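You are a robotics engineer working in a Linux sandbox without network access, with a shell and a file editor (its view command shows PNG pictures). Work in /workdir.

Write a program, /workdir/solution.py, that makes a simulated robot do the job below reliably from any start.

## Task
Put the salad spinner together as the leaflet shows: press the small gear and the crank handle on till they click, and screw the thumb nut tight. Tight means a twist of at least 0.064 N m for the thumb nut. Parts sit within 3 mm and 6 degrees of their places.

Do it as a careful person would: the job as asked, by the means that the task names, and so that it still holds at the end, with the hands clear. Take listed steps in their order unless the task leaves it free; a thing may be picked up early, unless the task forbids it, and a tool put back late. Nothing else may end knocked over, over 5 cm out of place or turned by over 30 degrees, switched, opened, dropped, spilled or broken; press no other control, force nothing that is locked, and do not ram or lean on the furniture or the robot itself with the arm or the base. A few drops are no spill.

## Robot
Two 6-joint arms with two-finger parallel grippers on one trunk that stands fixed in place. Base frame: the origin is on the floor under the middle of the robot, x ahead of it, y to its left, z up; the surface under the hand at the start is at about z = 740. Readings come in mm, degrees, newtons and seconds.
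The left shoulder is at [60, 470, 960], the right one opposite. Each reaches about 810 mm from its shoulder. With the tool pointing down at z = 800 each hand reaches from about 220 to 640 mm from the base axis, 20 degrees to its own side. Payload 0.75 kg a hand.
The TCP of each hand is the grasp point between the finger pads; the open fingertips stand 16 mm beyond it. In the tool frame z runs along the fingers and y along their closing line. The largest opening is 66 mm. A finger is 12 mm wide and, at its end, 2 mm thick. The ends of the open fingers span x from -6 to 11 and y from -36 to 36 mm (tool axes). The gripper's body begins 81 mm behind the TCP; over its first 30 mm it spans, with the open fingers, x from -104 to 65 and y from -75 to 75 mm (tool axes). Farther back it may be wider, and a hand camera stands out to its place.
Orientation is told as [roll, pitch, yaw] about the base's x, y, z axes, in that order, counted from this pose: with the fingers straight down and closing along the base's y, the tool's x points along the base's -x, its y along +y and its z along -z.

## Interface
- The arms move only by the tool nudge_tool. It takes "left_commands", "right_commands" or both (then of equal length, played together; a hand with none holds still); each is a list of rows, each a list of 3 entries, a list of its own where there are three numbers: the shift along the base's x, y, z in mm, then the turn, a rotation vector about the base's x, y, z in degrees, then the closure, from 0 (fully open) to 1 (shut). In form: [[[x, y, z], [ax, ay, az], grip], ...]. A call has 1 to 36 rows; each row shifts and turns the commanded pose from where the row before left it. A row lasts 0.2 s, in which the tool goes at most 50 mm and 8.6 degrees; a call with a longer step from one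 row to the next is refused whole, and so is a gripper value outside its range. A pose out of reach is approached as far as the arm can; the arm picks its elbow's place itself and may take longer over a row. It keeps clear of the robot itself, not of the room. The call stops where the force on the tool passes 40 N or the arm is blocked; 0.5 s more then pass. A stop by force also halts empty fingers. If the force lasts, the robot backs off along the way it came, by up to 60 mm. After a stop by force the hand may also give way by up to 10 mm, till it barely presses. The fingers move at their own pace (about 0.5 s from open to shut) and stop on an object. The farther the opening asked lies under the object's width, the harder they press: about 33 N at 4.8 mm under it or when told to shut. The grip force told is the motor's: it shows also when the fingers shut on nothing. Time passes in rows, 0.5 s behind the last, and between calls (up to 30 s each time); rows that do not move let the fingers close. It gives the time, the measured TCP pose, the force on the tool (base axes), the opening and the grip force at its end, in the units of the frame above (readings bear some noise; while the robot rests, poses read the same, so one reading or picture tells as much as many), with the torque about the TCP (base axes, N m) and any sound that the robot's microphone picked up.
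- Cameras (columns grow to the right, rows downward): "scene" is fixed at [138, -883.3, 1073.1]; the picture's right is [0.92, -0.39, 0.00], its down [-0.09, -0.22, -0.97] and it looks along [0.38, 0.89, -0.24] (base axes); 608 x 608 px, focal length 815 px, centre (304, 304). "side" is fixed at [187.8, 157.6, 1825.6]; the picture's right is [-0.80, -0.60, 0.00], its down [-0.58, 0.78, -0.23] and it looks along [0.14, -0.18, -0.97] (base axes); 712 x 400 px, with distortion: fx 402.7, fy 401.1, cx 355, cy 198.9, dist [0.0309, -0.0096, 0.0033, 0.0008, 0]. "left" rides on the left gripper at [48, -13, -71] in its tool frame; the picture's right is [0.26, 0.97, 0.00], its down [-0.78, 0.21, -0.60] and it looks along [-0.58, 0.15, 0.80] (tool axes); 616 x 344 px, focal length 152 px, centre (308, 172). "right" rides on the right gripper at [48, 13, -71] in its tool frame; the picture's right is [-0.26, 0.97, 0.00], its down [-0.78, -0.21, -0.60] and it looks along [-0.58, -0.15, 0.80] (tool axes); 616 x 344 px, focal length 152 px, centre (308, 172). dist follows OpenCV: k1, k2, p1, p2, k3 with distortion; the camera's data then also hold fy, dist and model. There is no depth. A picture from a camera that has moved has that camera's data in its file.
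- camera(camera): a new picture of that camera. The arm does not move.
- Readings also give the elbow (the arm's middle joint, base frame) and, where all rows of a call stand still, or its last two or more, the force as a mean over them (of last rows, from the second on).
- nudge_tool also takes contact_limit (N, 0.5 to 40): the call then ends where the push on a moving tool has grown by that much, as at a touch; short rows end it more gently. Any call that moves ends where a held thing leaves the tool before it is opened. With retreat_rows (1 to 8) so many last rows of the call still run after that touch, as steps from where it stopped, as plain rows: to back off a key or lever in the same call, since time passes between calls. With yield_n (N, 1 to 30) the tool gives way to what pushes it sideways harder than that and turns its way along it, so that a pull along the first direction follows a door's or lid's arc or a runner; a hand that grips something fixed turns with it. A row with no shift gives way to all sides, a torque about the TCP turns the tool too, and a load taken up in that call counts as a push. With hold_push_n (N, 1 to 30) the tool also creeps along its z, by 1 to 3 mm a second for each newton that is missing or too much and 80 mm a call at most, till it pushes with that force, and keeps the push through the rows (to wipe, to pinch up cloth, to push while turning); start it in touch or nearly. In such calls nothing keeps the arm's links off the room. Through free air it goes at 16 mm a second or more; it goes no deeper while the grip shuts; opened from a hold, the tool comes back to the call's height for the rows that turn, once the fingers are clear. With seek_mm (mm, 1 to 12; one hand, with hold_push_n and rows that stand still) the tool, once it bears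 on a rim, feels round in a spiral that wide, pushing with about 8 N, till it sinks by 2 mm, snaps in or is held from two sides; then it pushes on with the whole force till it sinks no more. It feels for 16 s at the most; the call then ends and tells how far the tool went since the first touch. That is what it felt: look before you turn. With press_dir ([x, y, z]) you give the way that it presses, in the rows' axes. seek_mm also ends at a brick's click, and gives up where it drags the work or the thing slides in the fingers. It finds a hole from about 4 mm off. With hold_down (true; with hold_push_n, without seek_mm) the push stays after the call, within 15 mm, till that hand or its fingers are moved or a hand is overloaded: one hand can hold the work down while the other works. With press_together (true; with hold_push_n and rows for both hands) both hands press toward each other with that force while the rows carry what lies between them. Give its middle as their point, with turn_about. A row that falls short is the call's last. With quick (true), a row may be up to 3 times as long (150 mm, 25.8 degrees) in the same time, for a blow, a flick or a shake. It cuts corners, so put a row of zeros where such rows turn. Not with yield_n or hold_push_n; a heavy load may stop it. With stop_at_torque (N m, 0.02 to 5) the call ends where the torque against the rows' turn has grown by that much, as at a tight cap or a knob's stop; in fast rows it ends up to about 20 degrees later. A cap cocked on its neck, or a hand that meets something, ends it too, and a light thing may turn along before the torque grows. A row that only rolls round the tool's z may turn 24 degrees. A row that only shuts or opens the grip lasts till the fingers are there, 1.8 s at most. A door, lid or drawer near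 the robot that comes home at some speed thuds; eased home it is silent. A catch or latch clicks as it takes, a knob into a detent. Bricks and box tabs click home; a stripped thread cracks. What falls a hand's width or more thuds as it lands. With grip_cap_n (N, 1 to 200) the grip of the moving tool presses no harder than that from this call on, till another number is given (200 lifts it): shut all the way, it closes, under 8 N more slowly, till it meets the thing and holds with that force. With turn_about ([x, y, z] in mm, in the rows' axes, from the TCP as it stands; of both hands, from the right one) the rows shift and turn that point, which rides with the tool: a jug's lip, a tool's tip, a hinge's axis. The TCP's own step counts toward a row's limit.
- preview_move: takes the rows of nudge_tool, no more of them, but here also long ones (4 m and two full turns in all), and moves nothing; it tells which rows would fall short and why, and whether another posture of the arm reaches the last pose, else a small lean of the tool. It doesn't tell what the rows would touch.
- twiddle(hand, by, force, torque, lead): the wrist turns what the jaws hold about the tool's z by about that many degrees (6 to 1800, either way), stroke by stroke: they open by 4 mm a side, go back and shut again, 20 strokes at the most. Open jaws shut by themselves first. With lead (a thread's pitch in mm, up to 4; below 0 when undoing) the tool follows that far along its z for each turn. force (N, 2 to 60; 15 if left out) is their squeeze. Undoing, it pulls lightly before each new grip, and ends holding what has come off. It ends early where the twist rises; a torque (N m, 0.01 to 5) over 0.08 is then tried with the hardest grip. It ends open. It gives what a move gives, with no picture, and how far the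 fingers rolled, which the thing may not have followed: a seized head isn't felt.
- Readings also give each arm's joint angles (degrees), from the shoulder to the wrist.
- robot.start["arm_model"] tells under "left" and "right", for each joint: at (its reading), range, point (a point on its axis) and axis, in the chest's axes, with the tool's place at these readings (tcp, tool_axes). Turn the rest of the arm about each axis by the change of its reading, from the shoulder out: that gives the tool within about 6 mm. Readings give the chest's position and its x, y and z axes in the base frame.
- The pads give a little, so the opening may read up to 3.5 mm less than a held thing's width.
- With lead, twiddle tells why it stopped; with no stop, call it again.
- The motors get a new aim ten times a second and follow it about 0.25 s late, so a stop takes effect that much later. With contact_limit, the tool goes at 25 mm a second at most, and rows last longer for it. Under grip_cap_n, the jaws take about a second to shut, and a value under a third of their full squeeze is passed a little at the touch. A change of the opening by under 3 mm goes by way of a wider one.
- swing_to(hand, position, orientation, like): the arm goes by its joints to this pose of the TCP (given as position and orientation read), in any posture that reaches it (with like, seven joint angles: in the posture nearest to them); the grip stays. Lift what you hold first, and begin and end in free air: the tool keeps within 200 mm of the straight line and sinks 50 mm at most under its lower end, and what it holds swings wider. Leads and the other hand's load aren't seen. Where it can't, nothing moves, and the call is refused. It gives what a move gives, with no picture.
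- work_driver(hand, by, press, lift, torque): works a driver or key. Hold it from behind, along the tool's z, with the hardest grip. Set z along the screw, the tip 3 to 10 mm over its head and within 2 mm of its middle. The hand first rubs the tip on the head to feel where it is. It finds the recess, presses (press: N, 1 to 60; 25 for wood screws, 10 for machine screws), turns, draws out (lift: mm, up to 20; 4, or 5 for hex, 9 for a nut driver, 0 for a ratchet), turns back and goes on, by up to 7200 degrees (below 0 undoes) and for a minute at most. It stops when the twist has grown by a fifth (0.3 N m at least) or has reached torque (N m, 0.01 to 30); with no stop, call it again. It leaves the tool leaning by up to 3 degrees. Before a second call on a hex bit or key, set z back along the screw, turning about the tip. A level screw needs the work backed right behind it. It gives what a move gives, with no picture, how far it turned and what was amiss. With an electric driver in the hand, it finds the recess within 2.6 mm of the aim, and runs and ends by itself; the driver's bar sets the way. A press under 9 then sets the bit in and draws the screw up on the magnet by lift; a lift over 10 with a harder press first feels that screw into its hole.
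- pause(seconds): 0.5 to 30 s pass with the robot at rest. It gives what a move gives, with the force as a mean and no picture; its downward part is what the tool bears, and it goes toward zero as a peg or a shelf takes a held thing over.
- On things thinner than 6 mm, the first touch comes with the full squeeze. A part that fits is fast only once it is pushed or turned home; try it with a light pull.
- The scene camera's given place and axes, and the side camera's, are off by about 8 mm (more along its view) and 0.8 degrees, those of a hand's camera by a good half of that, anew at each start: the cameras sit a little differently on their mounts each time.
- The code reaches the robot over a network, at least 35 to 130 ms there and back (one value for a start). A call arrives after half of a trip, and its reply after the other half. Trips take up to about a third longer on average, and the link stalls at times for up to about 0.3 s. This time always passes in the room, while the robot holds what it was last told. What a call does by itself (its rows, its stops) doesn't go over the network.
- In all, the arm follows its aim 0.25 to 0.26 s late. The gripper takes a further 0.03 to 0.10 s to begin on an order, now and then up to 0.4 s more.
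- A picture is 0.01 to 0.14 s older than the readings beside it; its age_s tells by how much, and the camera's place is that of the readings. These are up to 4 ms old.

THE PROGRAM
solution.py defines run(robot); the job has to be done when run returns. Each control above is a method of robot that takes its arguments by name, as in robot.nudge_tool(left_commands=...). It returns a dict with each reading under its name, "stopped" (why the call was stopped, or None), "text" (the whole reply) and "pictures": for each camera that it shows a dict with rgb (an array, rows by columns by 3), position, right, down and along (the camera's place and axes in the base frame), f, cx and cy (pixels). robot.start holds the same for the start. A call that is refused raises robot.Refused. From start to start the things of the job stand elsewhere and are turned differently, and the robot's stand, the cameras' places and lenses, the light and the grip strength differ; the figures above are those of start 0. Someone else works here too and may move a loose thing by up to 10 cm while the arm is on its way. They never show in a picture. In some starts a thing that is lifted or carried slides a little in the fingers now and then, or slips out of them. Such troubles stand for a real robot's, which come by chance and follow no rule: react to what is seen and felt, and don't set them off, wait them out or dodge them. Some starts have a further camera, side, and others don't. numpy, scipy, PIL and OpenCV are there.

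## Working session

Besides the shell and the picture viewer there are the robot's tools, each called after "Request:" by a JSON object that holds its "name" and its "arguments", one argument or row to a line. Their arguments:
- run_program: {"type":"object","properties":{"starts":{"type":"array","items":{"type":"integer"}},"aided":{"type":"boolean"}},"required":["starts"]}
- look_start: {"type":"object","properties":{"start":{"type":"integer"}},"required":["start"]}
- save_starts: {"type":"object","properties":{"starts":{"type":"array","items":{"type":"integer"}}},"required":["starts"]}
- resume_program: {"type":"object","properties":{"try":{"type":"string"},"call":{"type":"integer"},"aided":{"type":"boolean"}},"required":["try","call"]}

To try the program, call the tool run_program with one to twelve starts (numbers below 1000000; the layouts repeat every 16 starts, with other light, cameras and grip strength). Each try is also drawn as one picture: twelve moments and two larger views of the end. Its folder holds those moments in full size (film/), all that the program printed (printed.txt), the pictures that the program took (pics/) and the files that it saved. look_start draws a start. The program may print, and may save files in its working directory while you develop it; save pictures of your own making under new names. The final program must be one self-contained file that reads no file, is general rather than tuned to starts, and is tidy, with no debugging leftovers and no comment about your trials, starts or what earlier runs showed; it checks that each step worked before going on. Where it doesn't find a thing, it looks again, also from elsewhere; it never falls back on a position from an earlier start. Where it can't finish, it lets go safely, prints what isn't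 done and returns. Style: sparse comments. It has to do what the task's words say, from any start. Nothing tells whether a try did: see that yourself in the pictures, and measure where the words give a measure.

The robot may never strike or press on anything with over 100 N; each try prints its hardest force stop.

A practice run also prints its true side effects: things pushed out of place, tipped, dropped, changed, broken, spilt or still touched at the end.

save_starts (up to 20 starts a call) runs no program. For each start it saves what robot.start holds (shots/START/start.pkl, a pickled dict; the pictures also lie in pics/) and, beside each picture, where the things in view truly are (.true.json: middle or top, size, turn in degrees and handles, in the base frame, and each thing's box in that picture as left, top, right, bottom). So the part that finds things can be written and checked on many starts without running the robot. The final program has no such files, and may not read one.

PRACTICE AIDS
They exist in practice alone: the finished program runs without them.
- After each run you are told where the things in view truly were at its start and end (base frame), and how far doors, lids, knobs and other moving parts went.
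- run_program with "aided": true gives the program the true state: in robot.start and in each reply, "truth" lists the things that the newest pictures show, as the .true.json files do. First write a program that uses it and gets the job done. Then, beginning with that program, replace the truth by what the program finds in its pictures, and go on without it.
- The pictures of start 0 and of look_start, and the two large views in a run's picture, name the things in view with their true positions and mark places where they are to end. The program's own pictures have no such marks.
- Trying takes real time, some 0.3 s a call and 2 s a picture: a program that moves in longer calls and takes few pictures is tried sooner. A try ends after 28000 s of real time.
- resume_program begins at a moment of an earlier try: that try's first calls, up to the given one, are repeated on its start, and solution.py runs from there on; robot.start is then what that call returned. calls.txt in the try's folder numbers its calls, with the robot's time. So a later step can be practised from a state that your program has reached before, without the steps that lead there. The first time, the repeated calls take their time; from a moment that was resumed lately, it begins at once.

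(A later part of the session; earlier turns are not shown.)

```bash
cd /workdir && cat src/10_geometry.py src/20_vision.py
```

```text
"""Assembles the salad spinner by visual servoing with the two hand cameras (mm, degrees, newtons)."""
import cv2
import numpy as np
from scipy.ndimage import gaussian_filter, gaussian_filter1d, map_coordinates
from scipy.spatial.transform import Rotation

UP = np.array([0.0, 0.0, 1.0])
DOWN = np.diag([-1.0, 1.0, -1.0])
FLANGE = np.array([[0.0, 0.0, 1.0], [0.0, 1.0, 0.0], [-1.0, 0.0, 0.0]])
SIDE = {"left": 1, "right": -1}
TABLE = 740.0


class Failed(Exception):
    pass


# ---------------------------------------------------------------- geometry

def rot(vector):
    return Rotation.from_rotvec(np.radians(np.asarray(vector, float))).as_matrix()


def rotvec(matrix):
    return np.degrees(Rotation.from_matrix(matrix).as_rotvec())


def spin(angle):
    return rot(UP * angle)


def norm(v):
    return float(np.linalg.norm(v))


def unit(v):
    return np.asarray(v, float) / max(norm(v), 1e-9)


def flat(v, z=0.0):
    return np.array([v[0], v[1], z], float)


def heading(v):
    return float(np.degrees(np.arctan2(v[1], v[0])))


def toward(angle):
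    return spin(angle)[:, 0]


def wrap(angle, period=360.0):
    return (angle + period / 2) % period - period / 2


def swing(a, b):
    """The smallest rotation that takes direction a to direction b."""
    axis = np.cross(a, b)
    return rot(unit(axis) * np.degrees(np.arctan2(norm(axis), np.dot(a, b))))


def tilt_of(R):
    return float(np.degrees(np.arccos(np.clip(R[2, 2], -1, 1))))


def ramp(x, low, high):
    return np.clip((x - low) / (high - low), 0, 1)


def solve(residuals, x, scale, priors, steps=4):
    """Gauss-Newton with Cauchy weights on the residuals and plain weights on the priors."""
    x = np.array(x, float)
    both = lambda v: np.concatenate([residuals(v), priors(v)])
    plain = len(priors(x))
    for _ in range(steps):
        r = both(x)
        J = np.column_stack([(both(x + d) - r) * 1e3 for d in np.eye(len(x)) * 1e-3])
        w = 1 / (1 + (r / scale) ** 2)
        w[len(w) - plain:] = 1
        H = J.T @ (J * w[:, None]) + 1e-9 * np.eye(len(x))
        x -= np.linalg.solve(H, J.T @ (w * r))
    return x, H


def shoulder(side):
    return np.array([60.0, 470.0 * SIDE[side], 960.0])


def forward(side, q):
    s = -SIDE[side]
    R = spin(s * q[0]) @ rot([0, q[1], 0])
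    p = shoulder(side) + R @ [60, 0, 300]
    R = R @ rot([0, q[2] - 90, 0])
    p = p + R @ [300, 0, 0]
    R = R @ rot([s * q[3], 0, 0]) @ rot([0, q[4], 0]) @ rot([s * q[5], 0, 0])
    return p + R @ [200, 0, 0], R @ FLANGE


def inverse(side, p, R):
    s = -SIDE[side]
    w = p - 200 * R[:, 2] - shoulder(side)
    upper, d = np.hypot(60, 300), min(norm(w), 605.0)
    lift = np.degrees(np.arctan2(w[2], np.hypot(w[0], w[1]))
                      + np.arccos(np.clip((upper ** 2 + d ** 2 - 9e4) / (2 * upper * d), -1, 1)))
    bend = np.degrees(np.arccos(np.clip((upper ** 2 + 9e4 - d ** 2) / (600 * upper), -1, 1)))
    q1 = 90 - lift - heading([300, 60])
    q2 = 270 - lift - bend - q1
    wrist = (spin(heading(w)) @ rot([0, q1 + q2 - 90, 0])).T @ R @ FLANGE.T
    a, b, c = Rotation.from_matrix(wrist).as_euler("XYX", degrees=True)
    return np.array([s * heading(w), q1, q2, s * a, b, s * c])


# ---------------------------------------------------------------- pictures

def mount(side):
    """Nominal place and axes (rows: right, down, along) of a hand's camera in its tool frame."""
    s = -SIDE[side]
    along = unit([-0.5767, -0.1526 * s, 0.8025])
    right = unit([-0.256 * s, 0.9667, 0])
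    right = unit(right - along * (along @ right))
    return np.array([48.05, 12.8 * s, -70.8]), np.array([right, np.cross(along, right), along])


def finger_edges(width):
    """Points and tangents on the outline of both fingers, in the tool frame."""
    points, tangents = [], []
    for s in (1, -1):
        for a, b, t in (((8.65, 2.0, 15.65), (15.55, 16.6, -18), np.linspace(0.08, 1, 24)),
                        ((-1.04, 0.14, 15.65), (8.65, 0.14, 15.65), np.linspace(0.2, 0.8, 6)),
                        ((-25.2, 6.8, -52), (-1.04, 0.11, 15.65), np.linspace(0, 0.95, 36))):
            a, b = (np.array([x, s * (width / 2 + y), z]) for x, y, z in (a, b))
            points.append(a + (b - a) * t[:, None])
            tangents.append(np.tile(unit(b - a) * s, (len(t), 1)))
    return np.vstack(points), np.vstack(tangents)


FINGER_SLICES = [(15.65, -1.0, 8.7, 0.0, 2.0), (-18, -13.0, 15.6, 0.0, 16.6), (-35, -19.0, 24.0, 2.0, 26.0),
                 (-52, -25.2, 31.0, 5.0, 33.0), (-62, -27.0, 28.0, 5.0, 33.0)]


def finger_solids(width):
    for s in (1, -1):
        boxes = [[(x, s * (width / 2 + y), z) for x in (x0, x1) for y in (y0, y1)]
                 for z, x0, x1, y0, y1 in FINGER_SLICES]
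        for a, b in zip(boxes, boxes[1:]):
            yield np.array(a + b)


class View:
    """One picture of a hand's camera, with the pose that the arm read for its tool."""

    def __init__(self, arm, picture, width):
        self.arm, self.width = arm, width
        self.rgb = np.asarray(picture["rgb"], np.float32)
        self.f, self.centre = picture["f"], np.array([picture["cx"], picture["cy"]]) - 0.5
        place, axes = mount(arm.side)
        u, _, v = np.linalg.svd(np.array([picture["right"], picture["down"], picture["along"]]).T @ axes)
        self.read = np.asarray(picture["position"], float) - u @ v @ place - arm.bias, u @ v
        self.hidden, self.maps = [], {}
        self.place()

    def place(self):
        self.p, self.R = self.arm.forward(inverse(self.arm.side, *self.read))
        place, axes = self.arm.lens
        self.eye, self.axes = self.p + self.R @ place, axes @ self.R.T
        return self

    def hide(self, solids):
        self.hidden = list(solids)
        self.maps.pop("clear", None)

    def pixels(self, points):
        c = (np.asarray(points) - self.eye) @ self.axes.T
        return self.f * c[..., :2] / np.maximum(c[..., 2:], 4.0) + self.centre

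    def on_plane(self, uv, z):
        uv = (np.asarray(uv, float) - self.centre) / self.f
        d = np.concatenate([uv, np.ones(uv.shape[:-1] + (1,))], -1) @ self.axes
        return self.eye + d * (z - self.eye[2]) / np.minimum(d[..., 2:], -1e-3)

    def clear(self):
        """1 where neither the fingers nor what they hold hide the room."""
        if "clear" not in self.maps:
            mask = np.ones(self.rgb.shape[:2], np.uint8)
            for solid in [self.p + s @ self.R.T for s in finger_solids(self.width)] + self.hidden:
                uv = self.pixels(solid).astype(np.float32)
                cv2.fillConvexPoly(mask, np.rint(cv2.convexHull(uv)).astype(np.int32), 0)
            mask[0] = mask[-50:] = mask[:, [0, -1]] = 0
            self.maps["clear"] = cv2.erode(mask, np.ones((3, 3), np.uint8)).astype(np.float32)
        return self.maps["clear"]

    def colour(self, name):
        """How much each pixel looks like that colour, 0 to 1."""
        if name not in self.maps:
            r, g, b = np.moveaxis(gaussian_filter(self.rgb, (0.5, 0.5, 0)) * self.arm.gain + 5, 2, 0)
            rg, gb = np.log(r / g), np.log(g / b)
            self.maps[name] = {
                "green": lambda: ramp(-rg, 0.02, 0.22) * ramp(gb, 0.1, 0.26),
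                "ring": lambda: ramp(-rg, -0.08, 0.1) * ramp(gb, 0.03, 0.1),
                "orange": lambda: ramp(rg, 0.28, 0.46) * ramp(gb / np.maximum(rg, 0.3), 0.45, 0.75),
                "red": lambda: ramp(rg - 1.3 * gb, 0.0, 0.35) * ramp(rg, 0.15, 0.4),
                "white": lambda: ramp(-np.hypot(rg - 0.03, gb - 0.07), -0.27, -0.12) * ramp(g, 70, 125),
                "wood": lambda: ramp(-np.hypot(rg - 0.22, (gb - 0.36) * 0.7), -0.17, -0.11) * ramp(g, 55, 75),
                "dark": lambda: -np.log(r + g + b + 60) * 1.5,
            }[name]().astype(np.float32)
        return self.maps[name]

    def sample(self, image, uv):
        return map_coordinates(image, [uv[..., 1], uv[..., 0]], order=1, mode="nearest")

    def edges(self, uv, normals, colour, span):
        """Where the colour ends along each outward normal, and how sure that is."""
        s = np.arange(-span - 3, span + 3.01, 0.25)
        line = uv[:, None] + s[None, :, None] * normals[:, None]
        slopes = [gaussian_filter1d(self.sample(self.rgb[..., c], line), 2.6, axis=1, order=1) * 4 for c in range(3)]
        strength = np.sqrt(sum(g ** 2 for g in slopes))
        like = gaussian_filter1d(self.sample(self.colour(colour), line), 2, axis=1)
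        gate = np.clip(np.roll(like, 7, 1) - np.roll(like, -7, 1), 0, 1)
        peak = (strength >= np.roll(strength, 1, 1)) & (strength > np.roll(strength, -1, 1))
        score = np.sqrt(np.minimum(strength, 60)) * gate * peak * (1 - 0.35 * (s / (span + 1)) ** 2)
        i, k = np.arange(len(uv)), np.argmax(score[:, 12:-12], 1) + 12
        a, b, c = strength[i, k - 1], strength[i, k], strength[i, k + 1]
        offset = s[k] + 0.25 * np.clip(0.5 * (a - c) / np.minimum(a - 2 * b + c, -1e-6), -1, 1)
        return uv + offset[:, None] * normals, ramp(score[i, k], 0.25, 1.8)

    def from_above(self, image, z, corner, size, step):
        """The image laid flat on the plane at height z; rows run along x, columns along y."""
        x, y = np.meshgrid(*(corner[i] + step * np.arange(size[i]) for i in (0, 1)), indexing="ij")
        uv = self.pixels(np.dstack([x, y, np.full(x.shape, z)])).astype(np.float32)
        return cv2.remap(image, uv[..., 0], uv[..., 1], cv2.INTER_LINEAR)


def calibrate_lens(side, views):
    """The camera's true place on the gripper, from the outline of the open fingers."""
    place, axes = mount(side)

    def pixels(points, x, view):
        c = (points - place - x[..., None, :3]) @ (rot(x[3:]) if x.ndim == 1 else np.eye(3)) @ axes.T
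        return view.f * c[..., :2] / c[..., 2:] + view.centre

    def outline(view, x):
        points, tangents = finger_edges(view.width)
        uv = pixels(points, x, view)
        t = pixels(points + 0.1 * tangents, x, view) - uv
        return points, uv, np.c_[t[:, 1], -t[:, 0]] / np.linalg.norm(t, axis=1)[:, None]

    grid = np.mgrid[-16:16.1:1, -13:13.1:1, -19.5:19.6:1.5].reshape(3, -1).T
    score = np.zeros(len(grid))
    for view in views:
        points, _, normals = (a[::2] for a in outline(view, np.zeros(6)))
        uv = np.clip(np.rint(pixels(points, grid, view)).astype(int), 0, np.array(view.rgb.shape[1::-1]) - 1)
        slope = sum(gaussian_filter(view.colour("dark"), 2, order=order)[uv[..., 1], uv[..., 0]] * normals[:, i]
                    for i, order in enumerate([(0, 1), (1, 0)]))
        score -= np.clip(slope, -0.09, 0.09).sum(1)
    x = np.r_[grid[np.argmax(score)], 0, 0, 0]
    for span in (5, 3, 2):
        seen = []
        for view in views:
            points, uv, normals = outline(view, x)
            seen.append((view, points, normals, *view.edges(uv, normals, "dark", span)))
        misses = lambda v: np.concatenate([np.sum((pixels(p, v, w) - e) * n, 1) * k for w, p, n, e, k in seen])
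        x, _ = solve(misses, x, span / 7, lambda v: v * np.repeat([0.07, 1.2], 3) * np.sqrt(len(views)))
    return place + x[:3], axes @ rot(x[3:]).T



def white_balance(view):
    """Channel gains that give the table top its usual colour."""
    top = view.from_above(view.rgb * view.clear()[..., None], TABLE, (260, -550), (100, 275), 4.0).reshape(-1, 3) + 5
    ratios = np.log(top[:, :2] / top[:, 1:])
    usual = middle = np.array([0.22, 0.35])
    for radius in (0.17, 0.1, 0.07):
        wood = (np.linalg.norm(ratios - middle, axis=1) < radius) & (top[:, 1] > 60)
        if wood.sum() < 200:
            return np.ones(3)
        middle = np.median(ratios[wood], 0)
    return np.exp([usual[0] - middle[0], 0, middle[1] - usual[1]]) * 130 / np.median(top[wood, 1])
```

```bash
cd /workdir && cat src/30_shapes.py src/35_find.py
```

```text
# ---------------------------------------------------------------- the parts' shapes

def circle(radius, z, x=0.0, count=48):
    a = np.linspace(0, 2 * np.pi, count, endpoint=False)
    return np.c_[x + radius * np.cos(a), radius * np.sin(a), np.full(count, float(z))]


def turned(*profile, x=0.0, count=48):
    return np.vstack([circle(r, z, x, count) for r, z in profile])


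def teeth(count, profile, z0, z1):
    tooth = np.array([(r, s * half, z) for r, half in profile for s in (1, -1) for z in (z0, z1)], float)
    return [tooth @ spin(360 * i / count).T for i in range(count)]


def bar(x0, x1, half, z0, z1):
    return np.array([(x, y, z) for x in (x0, x1) for y in (-half, half) for z in (z0, z1)], float)


class Shape:
    """Convex solids whose joint outline shows in one colour, and rings that bound a colour or a dark hole."""

    def __init__(self, colour, solids, rings=()):
        self.colour, self.solids, self.rings = colour, solids, rings

    def outline(self, view, p, R, spacing=2.0):
        """Visible edges as (points in the part's frame, pixels, outward normals, colour)."""
        found = []
        hulls = []
        for solid in self.solids:
            uv = view.pixels(p + solid @ R.T)
            order = cv2.convexHull(uv.astype(np.float32), returnPoints=False).ravel()
            hulls.append((solid[order], uv[order]))
        if hulls:
            points, uv, normals = map(np.vstack, zip(*(self.along(view, p, R, *h, spacing) for h in hulls)))
            mask = np.zeros(np.array(view.rgb.shape[:2]) * 2, np.uint8)
            for _, corners in hulls:
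                cv2.fillConvexPoly(mask, np.rint(corners * 32).astype(np.int32), 1, shift=4)
            free = view.sample(mask.astype(np.float32), (uv + normals) * 2) < 0.4
            found.append((points[free], uv[free], normals[free], self.colour))
        for ring, colour, side in self.rings:
            points, uv, normals = self.along(view, p, R, ring, view.pixels(p + ring @ R.T), spacing / 2)
            found.append((points, uv, normals * side, colour))
        visible = []
        for points, uv, normals, colour in found:
            keep = np.minimum(view.sample(view.clear(), uv), view.sample(view.clear(), uv + normals)) > 0.9
            visible.append((points[keep], uv[keep], normals[keep], colour))
        return [edge for edge in visible if len(edge[0])]

    @staticmethod
    def along(view, p, R, corners, uv, spacing):
        step = np.roll(uv, -1, 0) - uv
        length = np.maximum(np.linalg.norm(step, axis=1), 1e-6)
        ends = np.cumsum(length)
        count = int(np.clip(ends[-1] / spacing, 8, 260))
        at = (np.arange(count) + 0.5) * ends[-1] / count
        i = np.searchsorted(ends, at)
        points = corners[i] + (np.roll(corners, -1, 0) - corners)[i] * (1 - (ends[i] - at) / length[i])[:, None]
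        sense = np.sign(np.sum(uv[:, 0] * step[:, 1] - uv[:, 1] * step[:, 0]))
        return points, view.pixels(p + points @ R.T), sense * np.c_[step[i, 1], -step[i, 0]] / length[i, None]


class Pose:
    """A part's pose: p is the middle of its underside, R's third column its axis."""

    def __init__(self, p, R=np.eye(3), support=0.0, count=0, info=None):
        self.p, self.R, self.support, self.count, self.info = np.array(p, float), R, support, count, info

    def at(self, x=0.0, z=0.0):
        return self.p + self.R @ [x, 0, z]


def fit(shape, views, guess, spans=(6, 3, 2, 1.5), shift=(30, 30, 30), tilt=5.0, turn=0.01):
    """Fits the shape's edges to the pictures. shift, tilt and turn say how well the guess is known."""
    sigma = np.r_[shift, tilt, tilt, turn]
    pose = lambda v: (guess.p + v[:3], rot(v[3:]) @ guess.R)
    x, H, seen = np.zeros(6), None, []

    def misses(v):
        p, R = pose(v)
        return np.concatenate([np.sum((w.pixels(p + m @ R.T) - e) * n, 1) * k for w, m, n, e, k in seen])

    for span in spans:
        seen = [(view, points, normals, *view.edges(uv, normals, colour, span))
                for view in views for points, uv, normals, colour in shape.outline(view, *pose(x))]
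        if not seen:
            return Pose(guess.p, guess.R)
        x, H = solve(misses, x, max(0.35, span / 5), lambda v: v / sigma, steps=3)
    sure = np.concatenate([k for *_, k in seen])
    hits = (np.abs(misses(x)) < 0.9 * sure) & (sure > 0.25)
    return Pose(*pose(x), float(hits.mean()), int(hits.sum()), H)


STUD, PIN = 49.0, 48.0
SHAPES = {
    "bowl": Shape("ring", [], [(circle(74, 2), "ring", 1)]),
    "basket": Shape("green", [turned((62, 0), (78, 60), (78, 64))]),
    "disc": Shape("orange", [turned((79, 7.5), (79, 10.5))]),
    "lid": Shape("white", [turned((91, 6), (91, 9))], [(circle(6, 21), "dark", 1)]),
    "gear": Shape("orange", [turned((11.5, 0), (11.5, 10), (10.5, 13.5), count=24)]
                  + teeth(12, [(11, 2.0), (16.3, 0.7)], 0, 10)),
    "wheel": Shape("green", [turned((33, 0), (33, 8)), turned((11, 8), (11, 22), count=24), bar(0, PIN, 6, 16, 22),
                             turned((9.5, 16), (9.5, 22), x=PIN, count=24), turned((4, 22), (4, 37), x=PIN, count=16)]
                   + teeth(30, [(32.5, 2.0), (37.5, 0.7)], 0, 8), [(circle(5.3, 22), "dark", 1)]),
    "nut": Shape("red", [turned((9, 0), (13.5, 3), (13.5, 14), count=32)]),
    "handle": Shape("white", [turned((9.5, 0), (9.5, 20), count=32), turned((9.5, 16), (12, 20), (12, 26), (9, 30), count=32)]),
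}


# ---------------------------------------------------------------- finding parts

# radius and height of the round face that shows best from above
FACES = {"bowl": (74, 2), "basket": (78, 62), "disc": (79, 8), "lid": (91, 9),
         "wheel": (35, 6), "gear": (14, 8), "nut": (13.5, 10), "handle": (12, 20)}
WORKTOP = np.array([[225.0, -640.0], [715.0, 640.0]])


def round_mask(radius, size):
    return (np.hypot(*np.ogrid[-size:size + 1, -size:size + 1]) <= radius).astype(np.float32)


def candidates(view, name, base, near=None, within=None):
    """Places on the plane at height base where a round patch has the part's colour and size."""
    radius, level = FACES[name]
    step = 2.0 if radius < 40 else 4.0
    low, high = WORKTOP if near is None else (near[:2] - within, near[:2] + within)
    corner, size = low - radius - 20, ((high - low + 2 * radius + 40) / step).astype(int)
    clear = view.from_above(view.clear(), base + level, corner, size, step)
    like = view.from_above(view.colour(SHAPES[name].colour), base + level, corner, size, step) * clear
    band = lambda a, b: round_mask(b / step, int(b / step) + 1) - round_mask(a / step, int(b / step) + 1)
    bands = (band(61, 74), band(25, 55)) if name == "bowl" else (band(-1, radius), band(radius + 4, radius + 14))
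    (inside, seen), (outside, _) = (
        [cv2.filter2D(m, -1, k / k.sum(), borderType=cv2.BORDER_CONSTANT) for m in (like, clear)] for k in bands)
    score = (inside / (seen + 0.02) - outside / (_ + 0.02)) * (np.minimum(seen, _) > (0.7 if radius < 40 else 0.4))
    found = []
    for _ in range(4):
        i = np.array(np.unravel_index(np.argmax(score), score.shape))
        if score[tuple(i)] < 0.25:
            break
        if np.all(corner + i * step > low) and np.all(corner + i * step < high):
            found.append((np.r_[corner + i * step, base], float(score[tuple(i)])))
        cv2.circle(score, (int(i[1]), int(i[0])), int(1.5 * radius / step), 0, -1)
    return found


def best_turn(view, pose, colour, inside, outside, angles):
    """The pose turned about its axis so that the inside points show the colour and the others don't."""
    def mean(points, R):
        uv = view.pixels(pose.p + points @ R.T)
        seen = view.sample(view.clear(), uv)
        return np.sum(view.sample(view.colour(colour), uv) * seen), np.sum(seen)

    def contrast(R):
        (a, m), (b, n) = mean(inside, R), mean(outside, R)
        return (a / m - b / n) * min(m / len(inside) * 1.5, 1) if min(m, n) > 1 else 0.0

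    scores = [contrast(pose.R @ spin(a)) for a in angles]
    return Pose(pose.p, pose.R @ spin(angles[int(np.argmax(scores))]), pose.support, pose.count, pose.info), max(scores)


def with_turn(view, name, pose):
    """Finds how the part is turned, for those where it shows."""
    if name == "wheel":
        arm = np.array([(x, y, 22) for x in range(30, 56, 3) for y in (-4, 0, 4)] + [(PIN, 0, z) for z in range(22, 37)])
        return best_turn(view, pose, "green", arm, np.vstack([arm @ spin(a).T for a in (-30, 30)]), range(0, 360, 2))[0]
    if name == "gear":
        tips = np.vstack([circle(r, 10, count=12) for r in (13, 14, 15)])
        return best_turn(view, pose, "orange", tips, tips @ spin(15).T, range(0, 30, 3))[0]
    if name == "lid":
        stud = np.array([(STUD + x, y, z) for x, y in ((0, 0), (2.5, 0), (-2.5, 0), (0, 2.5), (0, -2.5)) for z in range(24, 54, 3)])
        return best_turn(view, pose, "dark", stud, np.vstack([stud @ spin(a).T for a in (-25, 25)]), range(0, 360, 2))[0]
    return pose


def detect(view, name, base=TABLE + 2, near=None, within=None, avoid=()):
    """The best fit of the part in the picture, or None."""
    best = None
    for p, score in candidates(view, name, base, near, within):
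        if any(norm(flat(p - c)) < r for c, r in avoid):
            continue
        big = FACES[name][0] > 40
        pose = fit(SHAPES[name], [view], with_turn(view, name, Pose(p)), (8, 4, 2, 1.5) if big else (4, 2, 1.5),
                   (30, 30, 3), 3.0 if big else 0.7, 3.0 if name in ("wheel", "gear") else 0.01)
        pose = with_turn(view, name, pose) if name == "lid" else pose
        pose.score = score * pose.support
        if pose.support > 0.5 and abs(pose.p[2] - base) < 22 and (best is None or pose.score > best.score):
            best = pose
    return best


def slide(shape, view, guess):
    """The held part's pose, searched along the ways in which it can slide and tip in the fingers."""
    edges = [e for e in shape.outline(view, guess.p, guess.R, 3.0) if e[3] == shape.colour]
    if not edges:
        return guess
    points, _, normals = (np.vstack([e[i] for e in edges]) for i in range(3))
    pivot, like, best = view.p + 8 * view.R[:, 2], view.colour(shape.colour), (-np.inf, guess)
    shifts = np.mgrid[-6:6.1:1.5, 0:1, -9:30.1:1.0].reshape(3, -1).T
    for tip in range(-15, 16, 3):
        turn = rot(view.R[:, 1] * tip)
        p, R = pivot + turn @ (guess.p - pivot) + shifts @ view.R.T, turn @ guess.R
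        uv = view.pixels(p[:, None] + points @ R.T)
        seen = view.sample(view.clear(), uv)
        step = (view.sample(like, uv - 2.5 * normals) - view.sample(like, uv + 2.5 * normals)) * seen
        score = step.sum(1) / (seen.sum(1) + 0.2 * len(points)) - 0.004 * (abs(tip) + np.linalg.norm(shifts, axis=1))
        best = max(best, (score.max(), Pose(p[np.argmax(score)], R)), key=lambda c: c[0])
    return best[1]
```

```bash
cd /workdir && cat src/40_arm.py src/50_job.py
```

```text
# ---------------------------------------------------------------- the arms

PLAY = np.array([0.17, 0.7, 0.27, 0.15, 0.12, 0.1])  # degrees that friction holds each joint back
STIFFNESS = 4.0  # N m per degree, shoulder and elbow
REACH = 592.0  # shoulder to wrist, with the elbow still a little bent
OPEN = 66.0


class Link:
    """The robot, its latest readings and what its microphone has picked up."""

    def __init__(self, robot):
        self.robot, self.reading, self.heard = robot, robot.start, ""

    def call(self, name, **arguments):
        reply = getattr(self.robot, name)(**arguments)
        if "clock" in reply:
            self.reading = reply
        self.heard += " ".join(line for line in reply["text"].lower().splitlines() if "sound" in line)
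        return reply


class Arm:
    """Poses are true ones: the joints' readings plus the offsets that the pictures have shown."""

    def __init__(self, link, side):
        self.link, self.side, self.shoulder = link, side, shoulder(side)
        self.offset, self.lead, self.bias = np.zeros(6), np.zeros(6), np.zeros(3)
        self.lens, self.gain = mount(side), np.ones(3)
        self.closure, self.holds, self.held = 0.0, None, None

    def read(self, name):
        return np.asarray(self.link.reading[f"{self.side}_{name}"], float)

    @property
    def joints(self):
        R = Rotation.from_euler("xyz", self.read("orientation"), degrees=True).as_matrix() @ DOWN
        return inverse(self.side, self.read("position"), R)

    @property
    def pose(self):
        return self.forward(self.joints)

    @property
    def width(self):
        return float(self.read("gripper_width"))

    def forward(self, q):
        return forward(self.side, q + self.offset)

    def inverse(self, p, R):
        return inverse(self.side, p, R) - self.offset

    def stretch(self, p, R):
        return norm(p - 200 * R[:, 2] - self.shoulder)

    def drawn_in(self, p, R):
        """The nearest place at that height which is in reach."""
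        wrist = p - 200 * R[:, 2] - self.shoulder
        return p - unit(flat(wrist)) * max(0.0, norm(wrist[:2]) - np.sqrt(REACH ** 2 - wrist[2] ** 2))

    def look(self):
        return View(self, self.link.call("camera", camera=self.side)["pictures"][self.side], self.width)

    def send(self, path):
        """Commands these joint angles, one row each."""
        poses = [forward(self.side, q) for q in [self.joints + self.lead, *path]]
        rows = []
        for (p0, R0), (p1, R1) in zip(poses, poses[1:]):
            shift, turn = p1 - p0, rotvec(R1 @ R0.T)
            parts = int(max(norm(shift) / 48, norm(turn) / 8.4)) + 1
            rows += [[(shift / parts).tolist(), (turn / parts).tolist(), self.closure]] * parts
        for i in range(0, len(rows), 36):
            stopped = self.link.call("nudge_tool", **{f"{self.side}_commands": rows[i:i + 36]})["stopped"]
            if stopped:
                self.lead = np.zeros(6)
                return stopped
        self.lead = path[-1] - self.joints
        return None

    def move(self, p, R=None, step=30.0):
        """A straight move, with each joint's command leading it by its play."""
        (p0, R0), start = self.pose, self.joints
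        change = self.inverse(p, R0 if R is None else R) - start
        count = int(max(norm(p - p0) / step, np.abs(change).max() / 6.5)) + 1
        last, lead, way, path = start, np.clip(self.lead, -PLAY, PLAY), np.zeros(6), []
        for t in np.arange(1, count + 1) / count:
            q = self.inverse(p0 + (p - p0) * t, self.forward(start + change * t)[1])
            way = np.where(np.abs(q - last) > 0.04 / count, np.sign(q - last), way)
            lead = np.where(way != 0, way * PLAY, lead * 0.7)
            path.append(q + lead)
            last = q
        stopped = self.send(path)
        if not stopped:
            self.lead = np.where((self.joints - start) * way > 0.1, way * PLAY, np.clip(self.lead, -PLAY, PLAY))
        return stopped

    def settle(self, p, R, tolerance=0.7, step=30.0):
        """Moves there, and corrects until the readings agree."""
        for i in range(7):
            p0, R0 = self.pose
            askew = norm(rotvec(R @ R0.T)) > 0.8
            if norm((p - p0)[:2]) < tolerance and abs(p[2] - p0[2]) < 1.5 * tolerance and (i or not askew):
                return None
            stopped = self.move(p, R if askew or not i else None, step)
            if stopped:
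                return stopped
        return None

    def travel(self, p, R, height, step=35.0):
        """Up to that height, across, and down to the pose."""
        p0, R0 = self.pose
        legs = [(flat(p0, height), R0)] if p0[2] < height - 8 else []
        legs += [(flat(p, height), R)] if p[2] < height - 8 else []
        for q, Q in [(self.drawn_in(*leg), leg[1]) for leg in legs] + [(p, R)]:
            if self.move(q, Q, step):
                raise Failed(f"the {self.side} arm met something on its way")

    def grip(self, width):
        self.closure = float(np.clip(1 - width / OPEN, 0, 1))
        self.link.call("nudge_tool", **{f"{self.side}_commands": [[[0, 0, 0], [0, 0, 0], self.closure]] * 2})

    def push(self, z, force, step=2.0, line=None):
        """Goes straight down to height z; where it is blocked it presses with up to that force.

        The shoulder and elbow lead by what an upright force bends them, so nothing is dragged sideways.
        """
        start, R = line or self.pose
        load = 0.0
        for _ in range(60):
            p, q = self.pose[0], self.joints
            if p[2] < z + 0.4:
                break
            change = self.inverse(flat(start, max(p[2] - step, z)), R) - q
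            lever = [p[2] - self.forward(q + 0.01 * d)[0][2] for d in np.eye(6)] * np.array([0, 1, 1, 0, 0, 0])
            bend = np.degrees(lever) * 0.1 * load / STIFFNESS
            if self.send([q + change + np.sign(change) * (np.abs(change) > 0.03) * PLAY + bend]):
                break
            sunk = p[2] - self.pose[0][2]
            if sunk < min(0.3 * step, 0.5):
                if load >= force:
                    break
                load, step = min(load + 4.0, force), min(step, 2.0)
            elif sunk > 0.7 * step:
                load = max(load - 8.0, 0.0)
        reached = self.pose[0][2]
        if load:
            self.send([self.joints])
        self.lead = np.clip(self.lead, -PLAY, PLAY)
        return reached

    def part_pose(self):
        p, R = self.pose
        return Pose(p + R @ self.held.p, R @ self.held.R)

    def tool_pose(self, p, R):
        """The tool's pose that brings the held part to this pose."""
        tool = R @ self.held.R.T
        return p - tool @ self.held.p, tool


class Calibration:
    """Finds the joints' offsets from round parts that lie level, at a known height, and are seen more than once."""

    def __init__(self, arms):
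        self.arms, self.sightings = list(arms), []

    def add(self, view, name, pose, height, group):
        pose = fit(SHAPES[name], [view], pose, (3, 2, 1.5), (50, 50, 50), 20.0)
        if pose.support < 0.8 or pose.count < 60:
            return
        spread = np.linalg.inv(pose.info)[:5, :5] * 0.7 + np.diag([0.5, 0.5, 0.7, 0.2, 0.2]) ** 2
        self.sightings.append((view.arm, inverse(view.arm.side, *view.read), view.R.T @ (pose.p - view.p),
                               view.R.T @ pose.R[:, 2], np.linalg.cholesky(np.linalg.inv(spread)).T, height, group))

    def update(self):
        groups = list({s[-1]: 0 for s in self.sightings})

        def seen(x):
            for arm, q, p, axis, weight, height, group in self.sightings:
                tool_p, tool_R = forward(arm.side, q + x[:12].reshape(2, 6)[self.arms.index(arm)])
                yield tool_p + tool_R @ p, np.degrees(tool_R @ axis), weight, height, groups.index(group)

        def misses(x):
            return np.concatenate([weight @ np.r_[p - flat(x[12 + 2 * i:], height), -axis[1], axis[0]]
                                   for p, axis, weight, height, i in seen(x)])

        if not groups:
            return
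        x = np.concatenate([arm.offset for arm in self.arms])
        x = np.concatenate([x] + [np.median([s[0][:2] for s in seen(x) if s[-1] == i], 0) for i in range(len(groups))])
        usual = np.tile([0.9, 1.0, 1.5, 2.2, 2.2, 2.5], 2)
        for scale in (8.0, 2.0):
            x, _ = solve(misses, x, scale, lambda v: v[:12] / usual, steps=3)
        for arm, offset in zip(self.arms, x[:12].reshape(2, 6)):
            arm.offset = offset


# ---------------------------------------------------------------- the job

TIPS = {"basket": 14, "disc": 11, "lid": 10.5, "gear": 2, "wheel": 10, "nut": 3.5, "handle": 10}
WIDTHS = {"basket": 23.6, "disc": 10.5, "lid": 27, "gear": 31, "wheel": 20.4, "nut": 25.6, "handle": 22}
HEIGHTS = {"bowl": 86, "basket": 64, "disc": 44, "lid": 54, "gear": 14, "wheel": 37, "nut": 14, "handle": 30}
SMALL = ("gear", "wheel", "nut", "handle")


def tool_frame(yaw, lean):
    return spin(yaw) @ rot([0, -lean, 0]) @ DOWN


def gripper_points(width):
    body = np.mgrid[-104:66:13, -75:76:15, -81:-80].reshape(3, -1).T
    camera = np.mgrid[35:66:15, -30:31:15, -62:-61].reshape(3, -1).T
    fingers = [(a + (b - a) * t) for s in finger_solids(width) for a, b in zip(s[:4], s[4:]) for t in (0, 0.5)]
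    return np.vstack([body, camera, fingers])


class Job:
    def __init__(self, robot):
        self.link = Link(robot)
        self.arms = {side: Arm(self.link, side) for side in SIDE}
        self.calibration = Calibration(self.arms.values())
        self.parts, self.mounted, self.views = {}, [], []
        self.ceiling = 870.0

    # ------------------------------------------------------------ looking round

    def take(self, side):
        """That arm, with the other one out of its way."""
        for arm in self.arms.values():
            rest = np.array([300.0, 350.0 * SIDE[arm.side], 1000.0])
            if arm.side != side and norm(arm.pose[0] - rest) > 40:
                arm.travel(rest, DOWN, 960.0, 45.0)
        return self.arms[side]

    def facing(self, arm, p):
        """The most upright pose of the tool at p, looking away from the shoulder."""
        yaw = heading(p - arm.shoulder)
        lean = next((a for a in range(41) if arm.stretch(p, tool_frame(yaw, a)) < REACH), 40)
        return yaw, lean

    def look_from(self, arm, p):
        R = tool_frame(*self.facing(arm, p))
        arm.closure = 0.0
        arm.travel(arm.drawn_in(p, R), R, self.ceiling + 25, 45.0)
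        return arm.look()

    def set_up_cameras(self):
        start = self.link.reading
        for side, arm in self.arms.items():
            views = [View(arm, start["pictures"][side], arm.width)] if side in start["pictures"] else [arm.look()]
            arm.bias = views[0].read[0] - arm.read("position")
            for x in (320, 500):
                arm.travel(np.array([x, 240.0 * SIDE[side], 1000.0]), DOWN, 960.0, 45.0)
                views.append(arm.look())
            arm.lens = calibrate_lens(side, [v for v in views if v.width > 60])
            for view in views:
                view.place().maps.clear()
            arm.gain = white_balance(views[1])
            for view in views:
                view.maps.clear()
            self.views += views

    def survey(self):
        self.set_up_cameras()
        for view in self.views:
            for name in ("lid", "disc"):
                pose = detect(view, name)
                if pose and pose.score > 0.7:
                    self.calibration.add(view, name, pose, TABLE + 4, name)
        self.calibration.update()
        self.find_parts(FACES)
        for side, name in (("left", "disc"), ("right", "lid")):
            arm = self.take(side)
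            for back in (70, -30):
                p = self.parts[name].p
                view = self.look_from(arm, flat(p - back * unit(flat(p - arm.shoulder)), 865.0))
                pose = detect(view, name, near=p, within=120)
                if pose:
                    self.calibration.add(view, name, pose, TABLE + 4, name)
            self.calibration.update()
        self.find_parts(FACES)

    def find_parts(self, names):
        for name in names:
            avoid = [(self.parts[n].p, 85) for n in ("bowl", "lid", "disc", "basket") if name in SMALL and n in self.parts]
            found = [(pose.score / (1 + (norm(flat(pose.p - view.eye)) / 400) ** 2), i, pose)
                     for i, view in enumerate(self.views) for pose in [detect(view.place(), name, avoid=avoid)] if pose]
            if found:
                self.parts[name] = max(found)[2]

    # ------------------------------------------------------------ picking up

    def obstacles(self, name):
        """Upright cylinders: x, y, radius, top."""
        found = [(*pose.p[:2], 92 if other == "bowl" else FACES[other][0] + 3, pose.p[2] + HEIGHTS[other] + 8 * (other == "bowl"))
                 for other, pose in self.parts.items() if other != name]
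        return np.array(found)

    def grasp_pose(self, name, pose, R):
        low = min((R @ [x, 0, 15.65])[2] for x in (-1, 8.65))
        return flat(pose.p - R @ [0.3 if name == "nut" else 2.5, 0, 10], pose.p[2] + TIPS[name] - low)

    def plan_grasp(self, arm, name, pose, lean):
        """The cost and the tool's pose of the best grasp that leans by at least that much."""
        natural = heading(pose.p - arm.shoulder)
        middle, span = (heading(-pose.R[:, 0]), 20) if name in ("lid", "wheel") else (natural, 150)
        points, obstacles, best = gripper_points(WIDTHS[name] + 18), self.obstacles(name), (np.inf, None, None)
        for turn in range(-span, span + 1, 10):
            for tilt in np.arange(lean, 41, 2.0):
                R = tool_frame(middle + turn, tilt)
                p = self.grasp_pose(name, pose, R)
                if arm.stretch(p + 40 * UP, R) < REACH:
                    world = (p + points @ R.T)[:, None]
                    gap = np.maximum(np.linalg.norm(world[..., :2] - obstacles[:, :2], axis=2) - obstacles[:, 2],
                                     world[..., 2] - obstacles[:, 3]).min()
                    roll = abs(arm.inverse(p, R)[5])
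                    cost = tilt - lean + abs(turn) / span * 3 + 2 * max(12 - gap, 0) + 5 * max(roll - 160, 0)
                    best = min(best, (cost, p, R), key=lambda c: c[0])
                    break
        return best

    def pick(self, arm, name, lean):
        for attempt in range(6):
            _, p, R = self.plan_grasp(arm, name, self.parts[name], lean)
            arm.closure = 0.0
            arm.travel(p + 45 * UP, R, self.ceiling + 25 if norm(flat(arm.pose[0] - p)) > 25 else 0)
            view = arm.look()
            pose = detect(view, name, self.parts[name].p[2], self.parts[name].p, 120)
            if pose is None:
                raise Failed(f"{name} not found")
            self.parts[name] = pose
            _, q, Q = self.plan_grasp(arm, name, pose, lean)
            if norm(q - p) > 20 or norm(rotvec(Q @ R.T)) > 25:
                continue
            arm.closure = 1 - (WIDTHS[name] + 18) / OPEN
            arm.settle(q + 18 * UP, Q, 1.5)
            arm.settle(q, Q, 0.7, 8.0)
            arm.grip(0)
            p, R = arm.pose
            arm.holds, arm.held = name, Pose(R.T @ (pose.p - p) * [1, 0, 1], R.T @ pose.R)
            arm.move(p + 25 * UP, R, 8.0)
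            self.measure_held(arm)
            return

    def measure_held(self, arm, view=None):
        view = view or arm.look()
        name = arm.holds
        guess = Pose(view.p + view.R @ arm.held.p, view.R @ arm.held.R)
        pose = fit(SHAPES[name], [view], slide(SHAPES[name], view, guess), (4, 2, 1.5), (3, 3, 3), 3.0,
                   3.0 if name in ("gear", "wheel") else 0.01)
        arm.held = Pose(view.R.T @ (pose.p - view.p), view.R.T @ pose.R)
        return view
```

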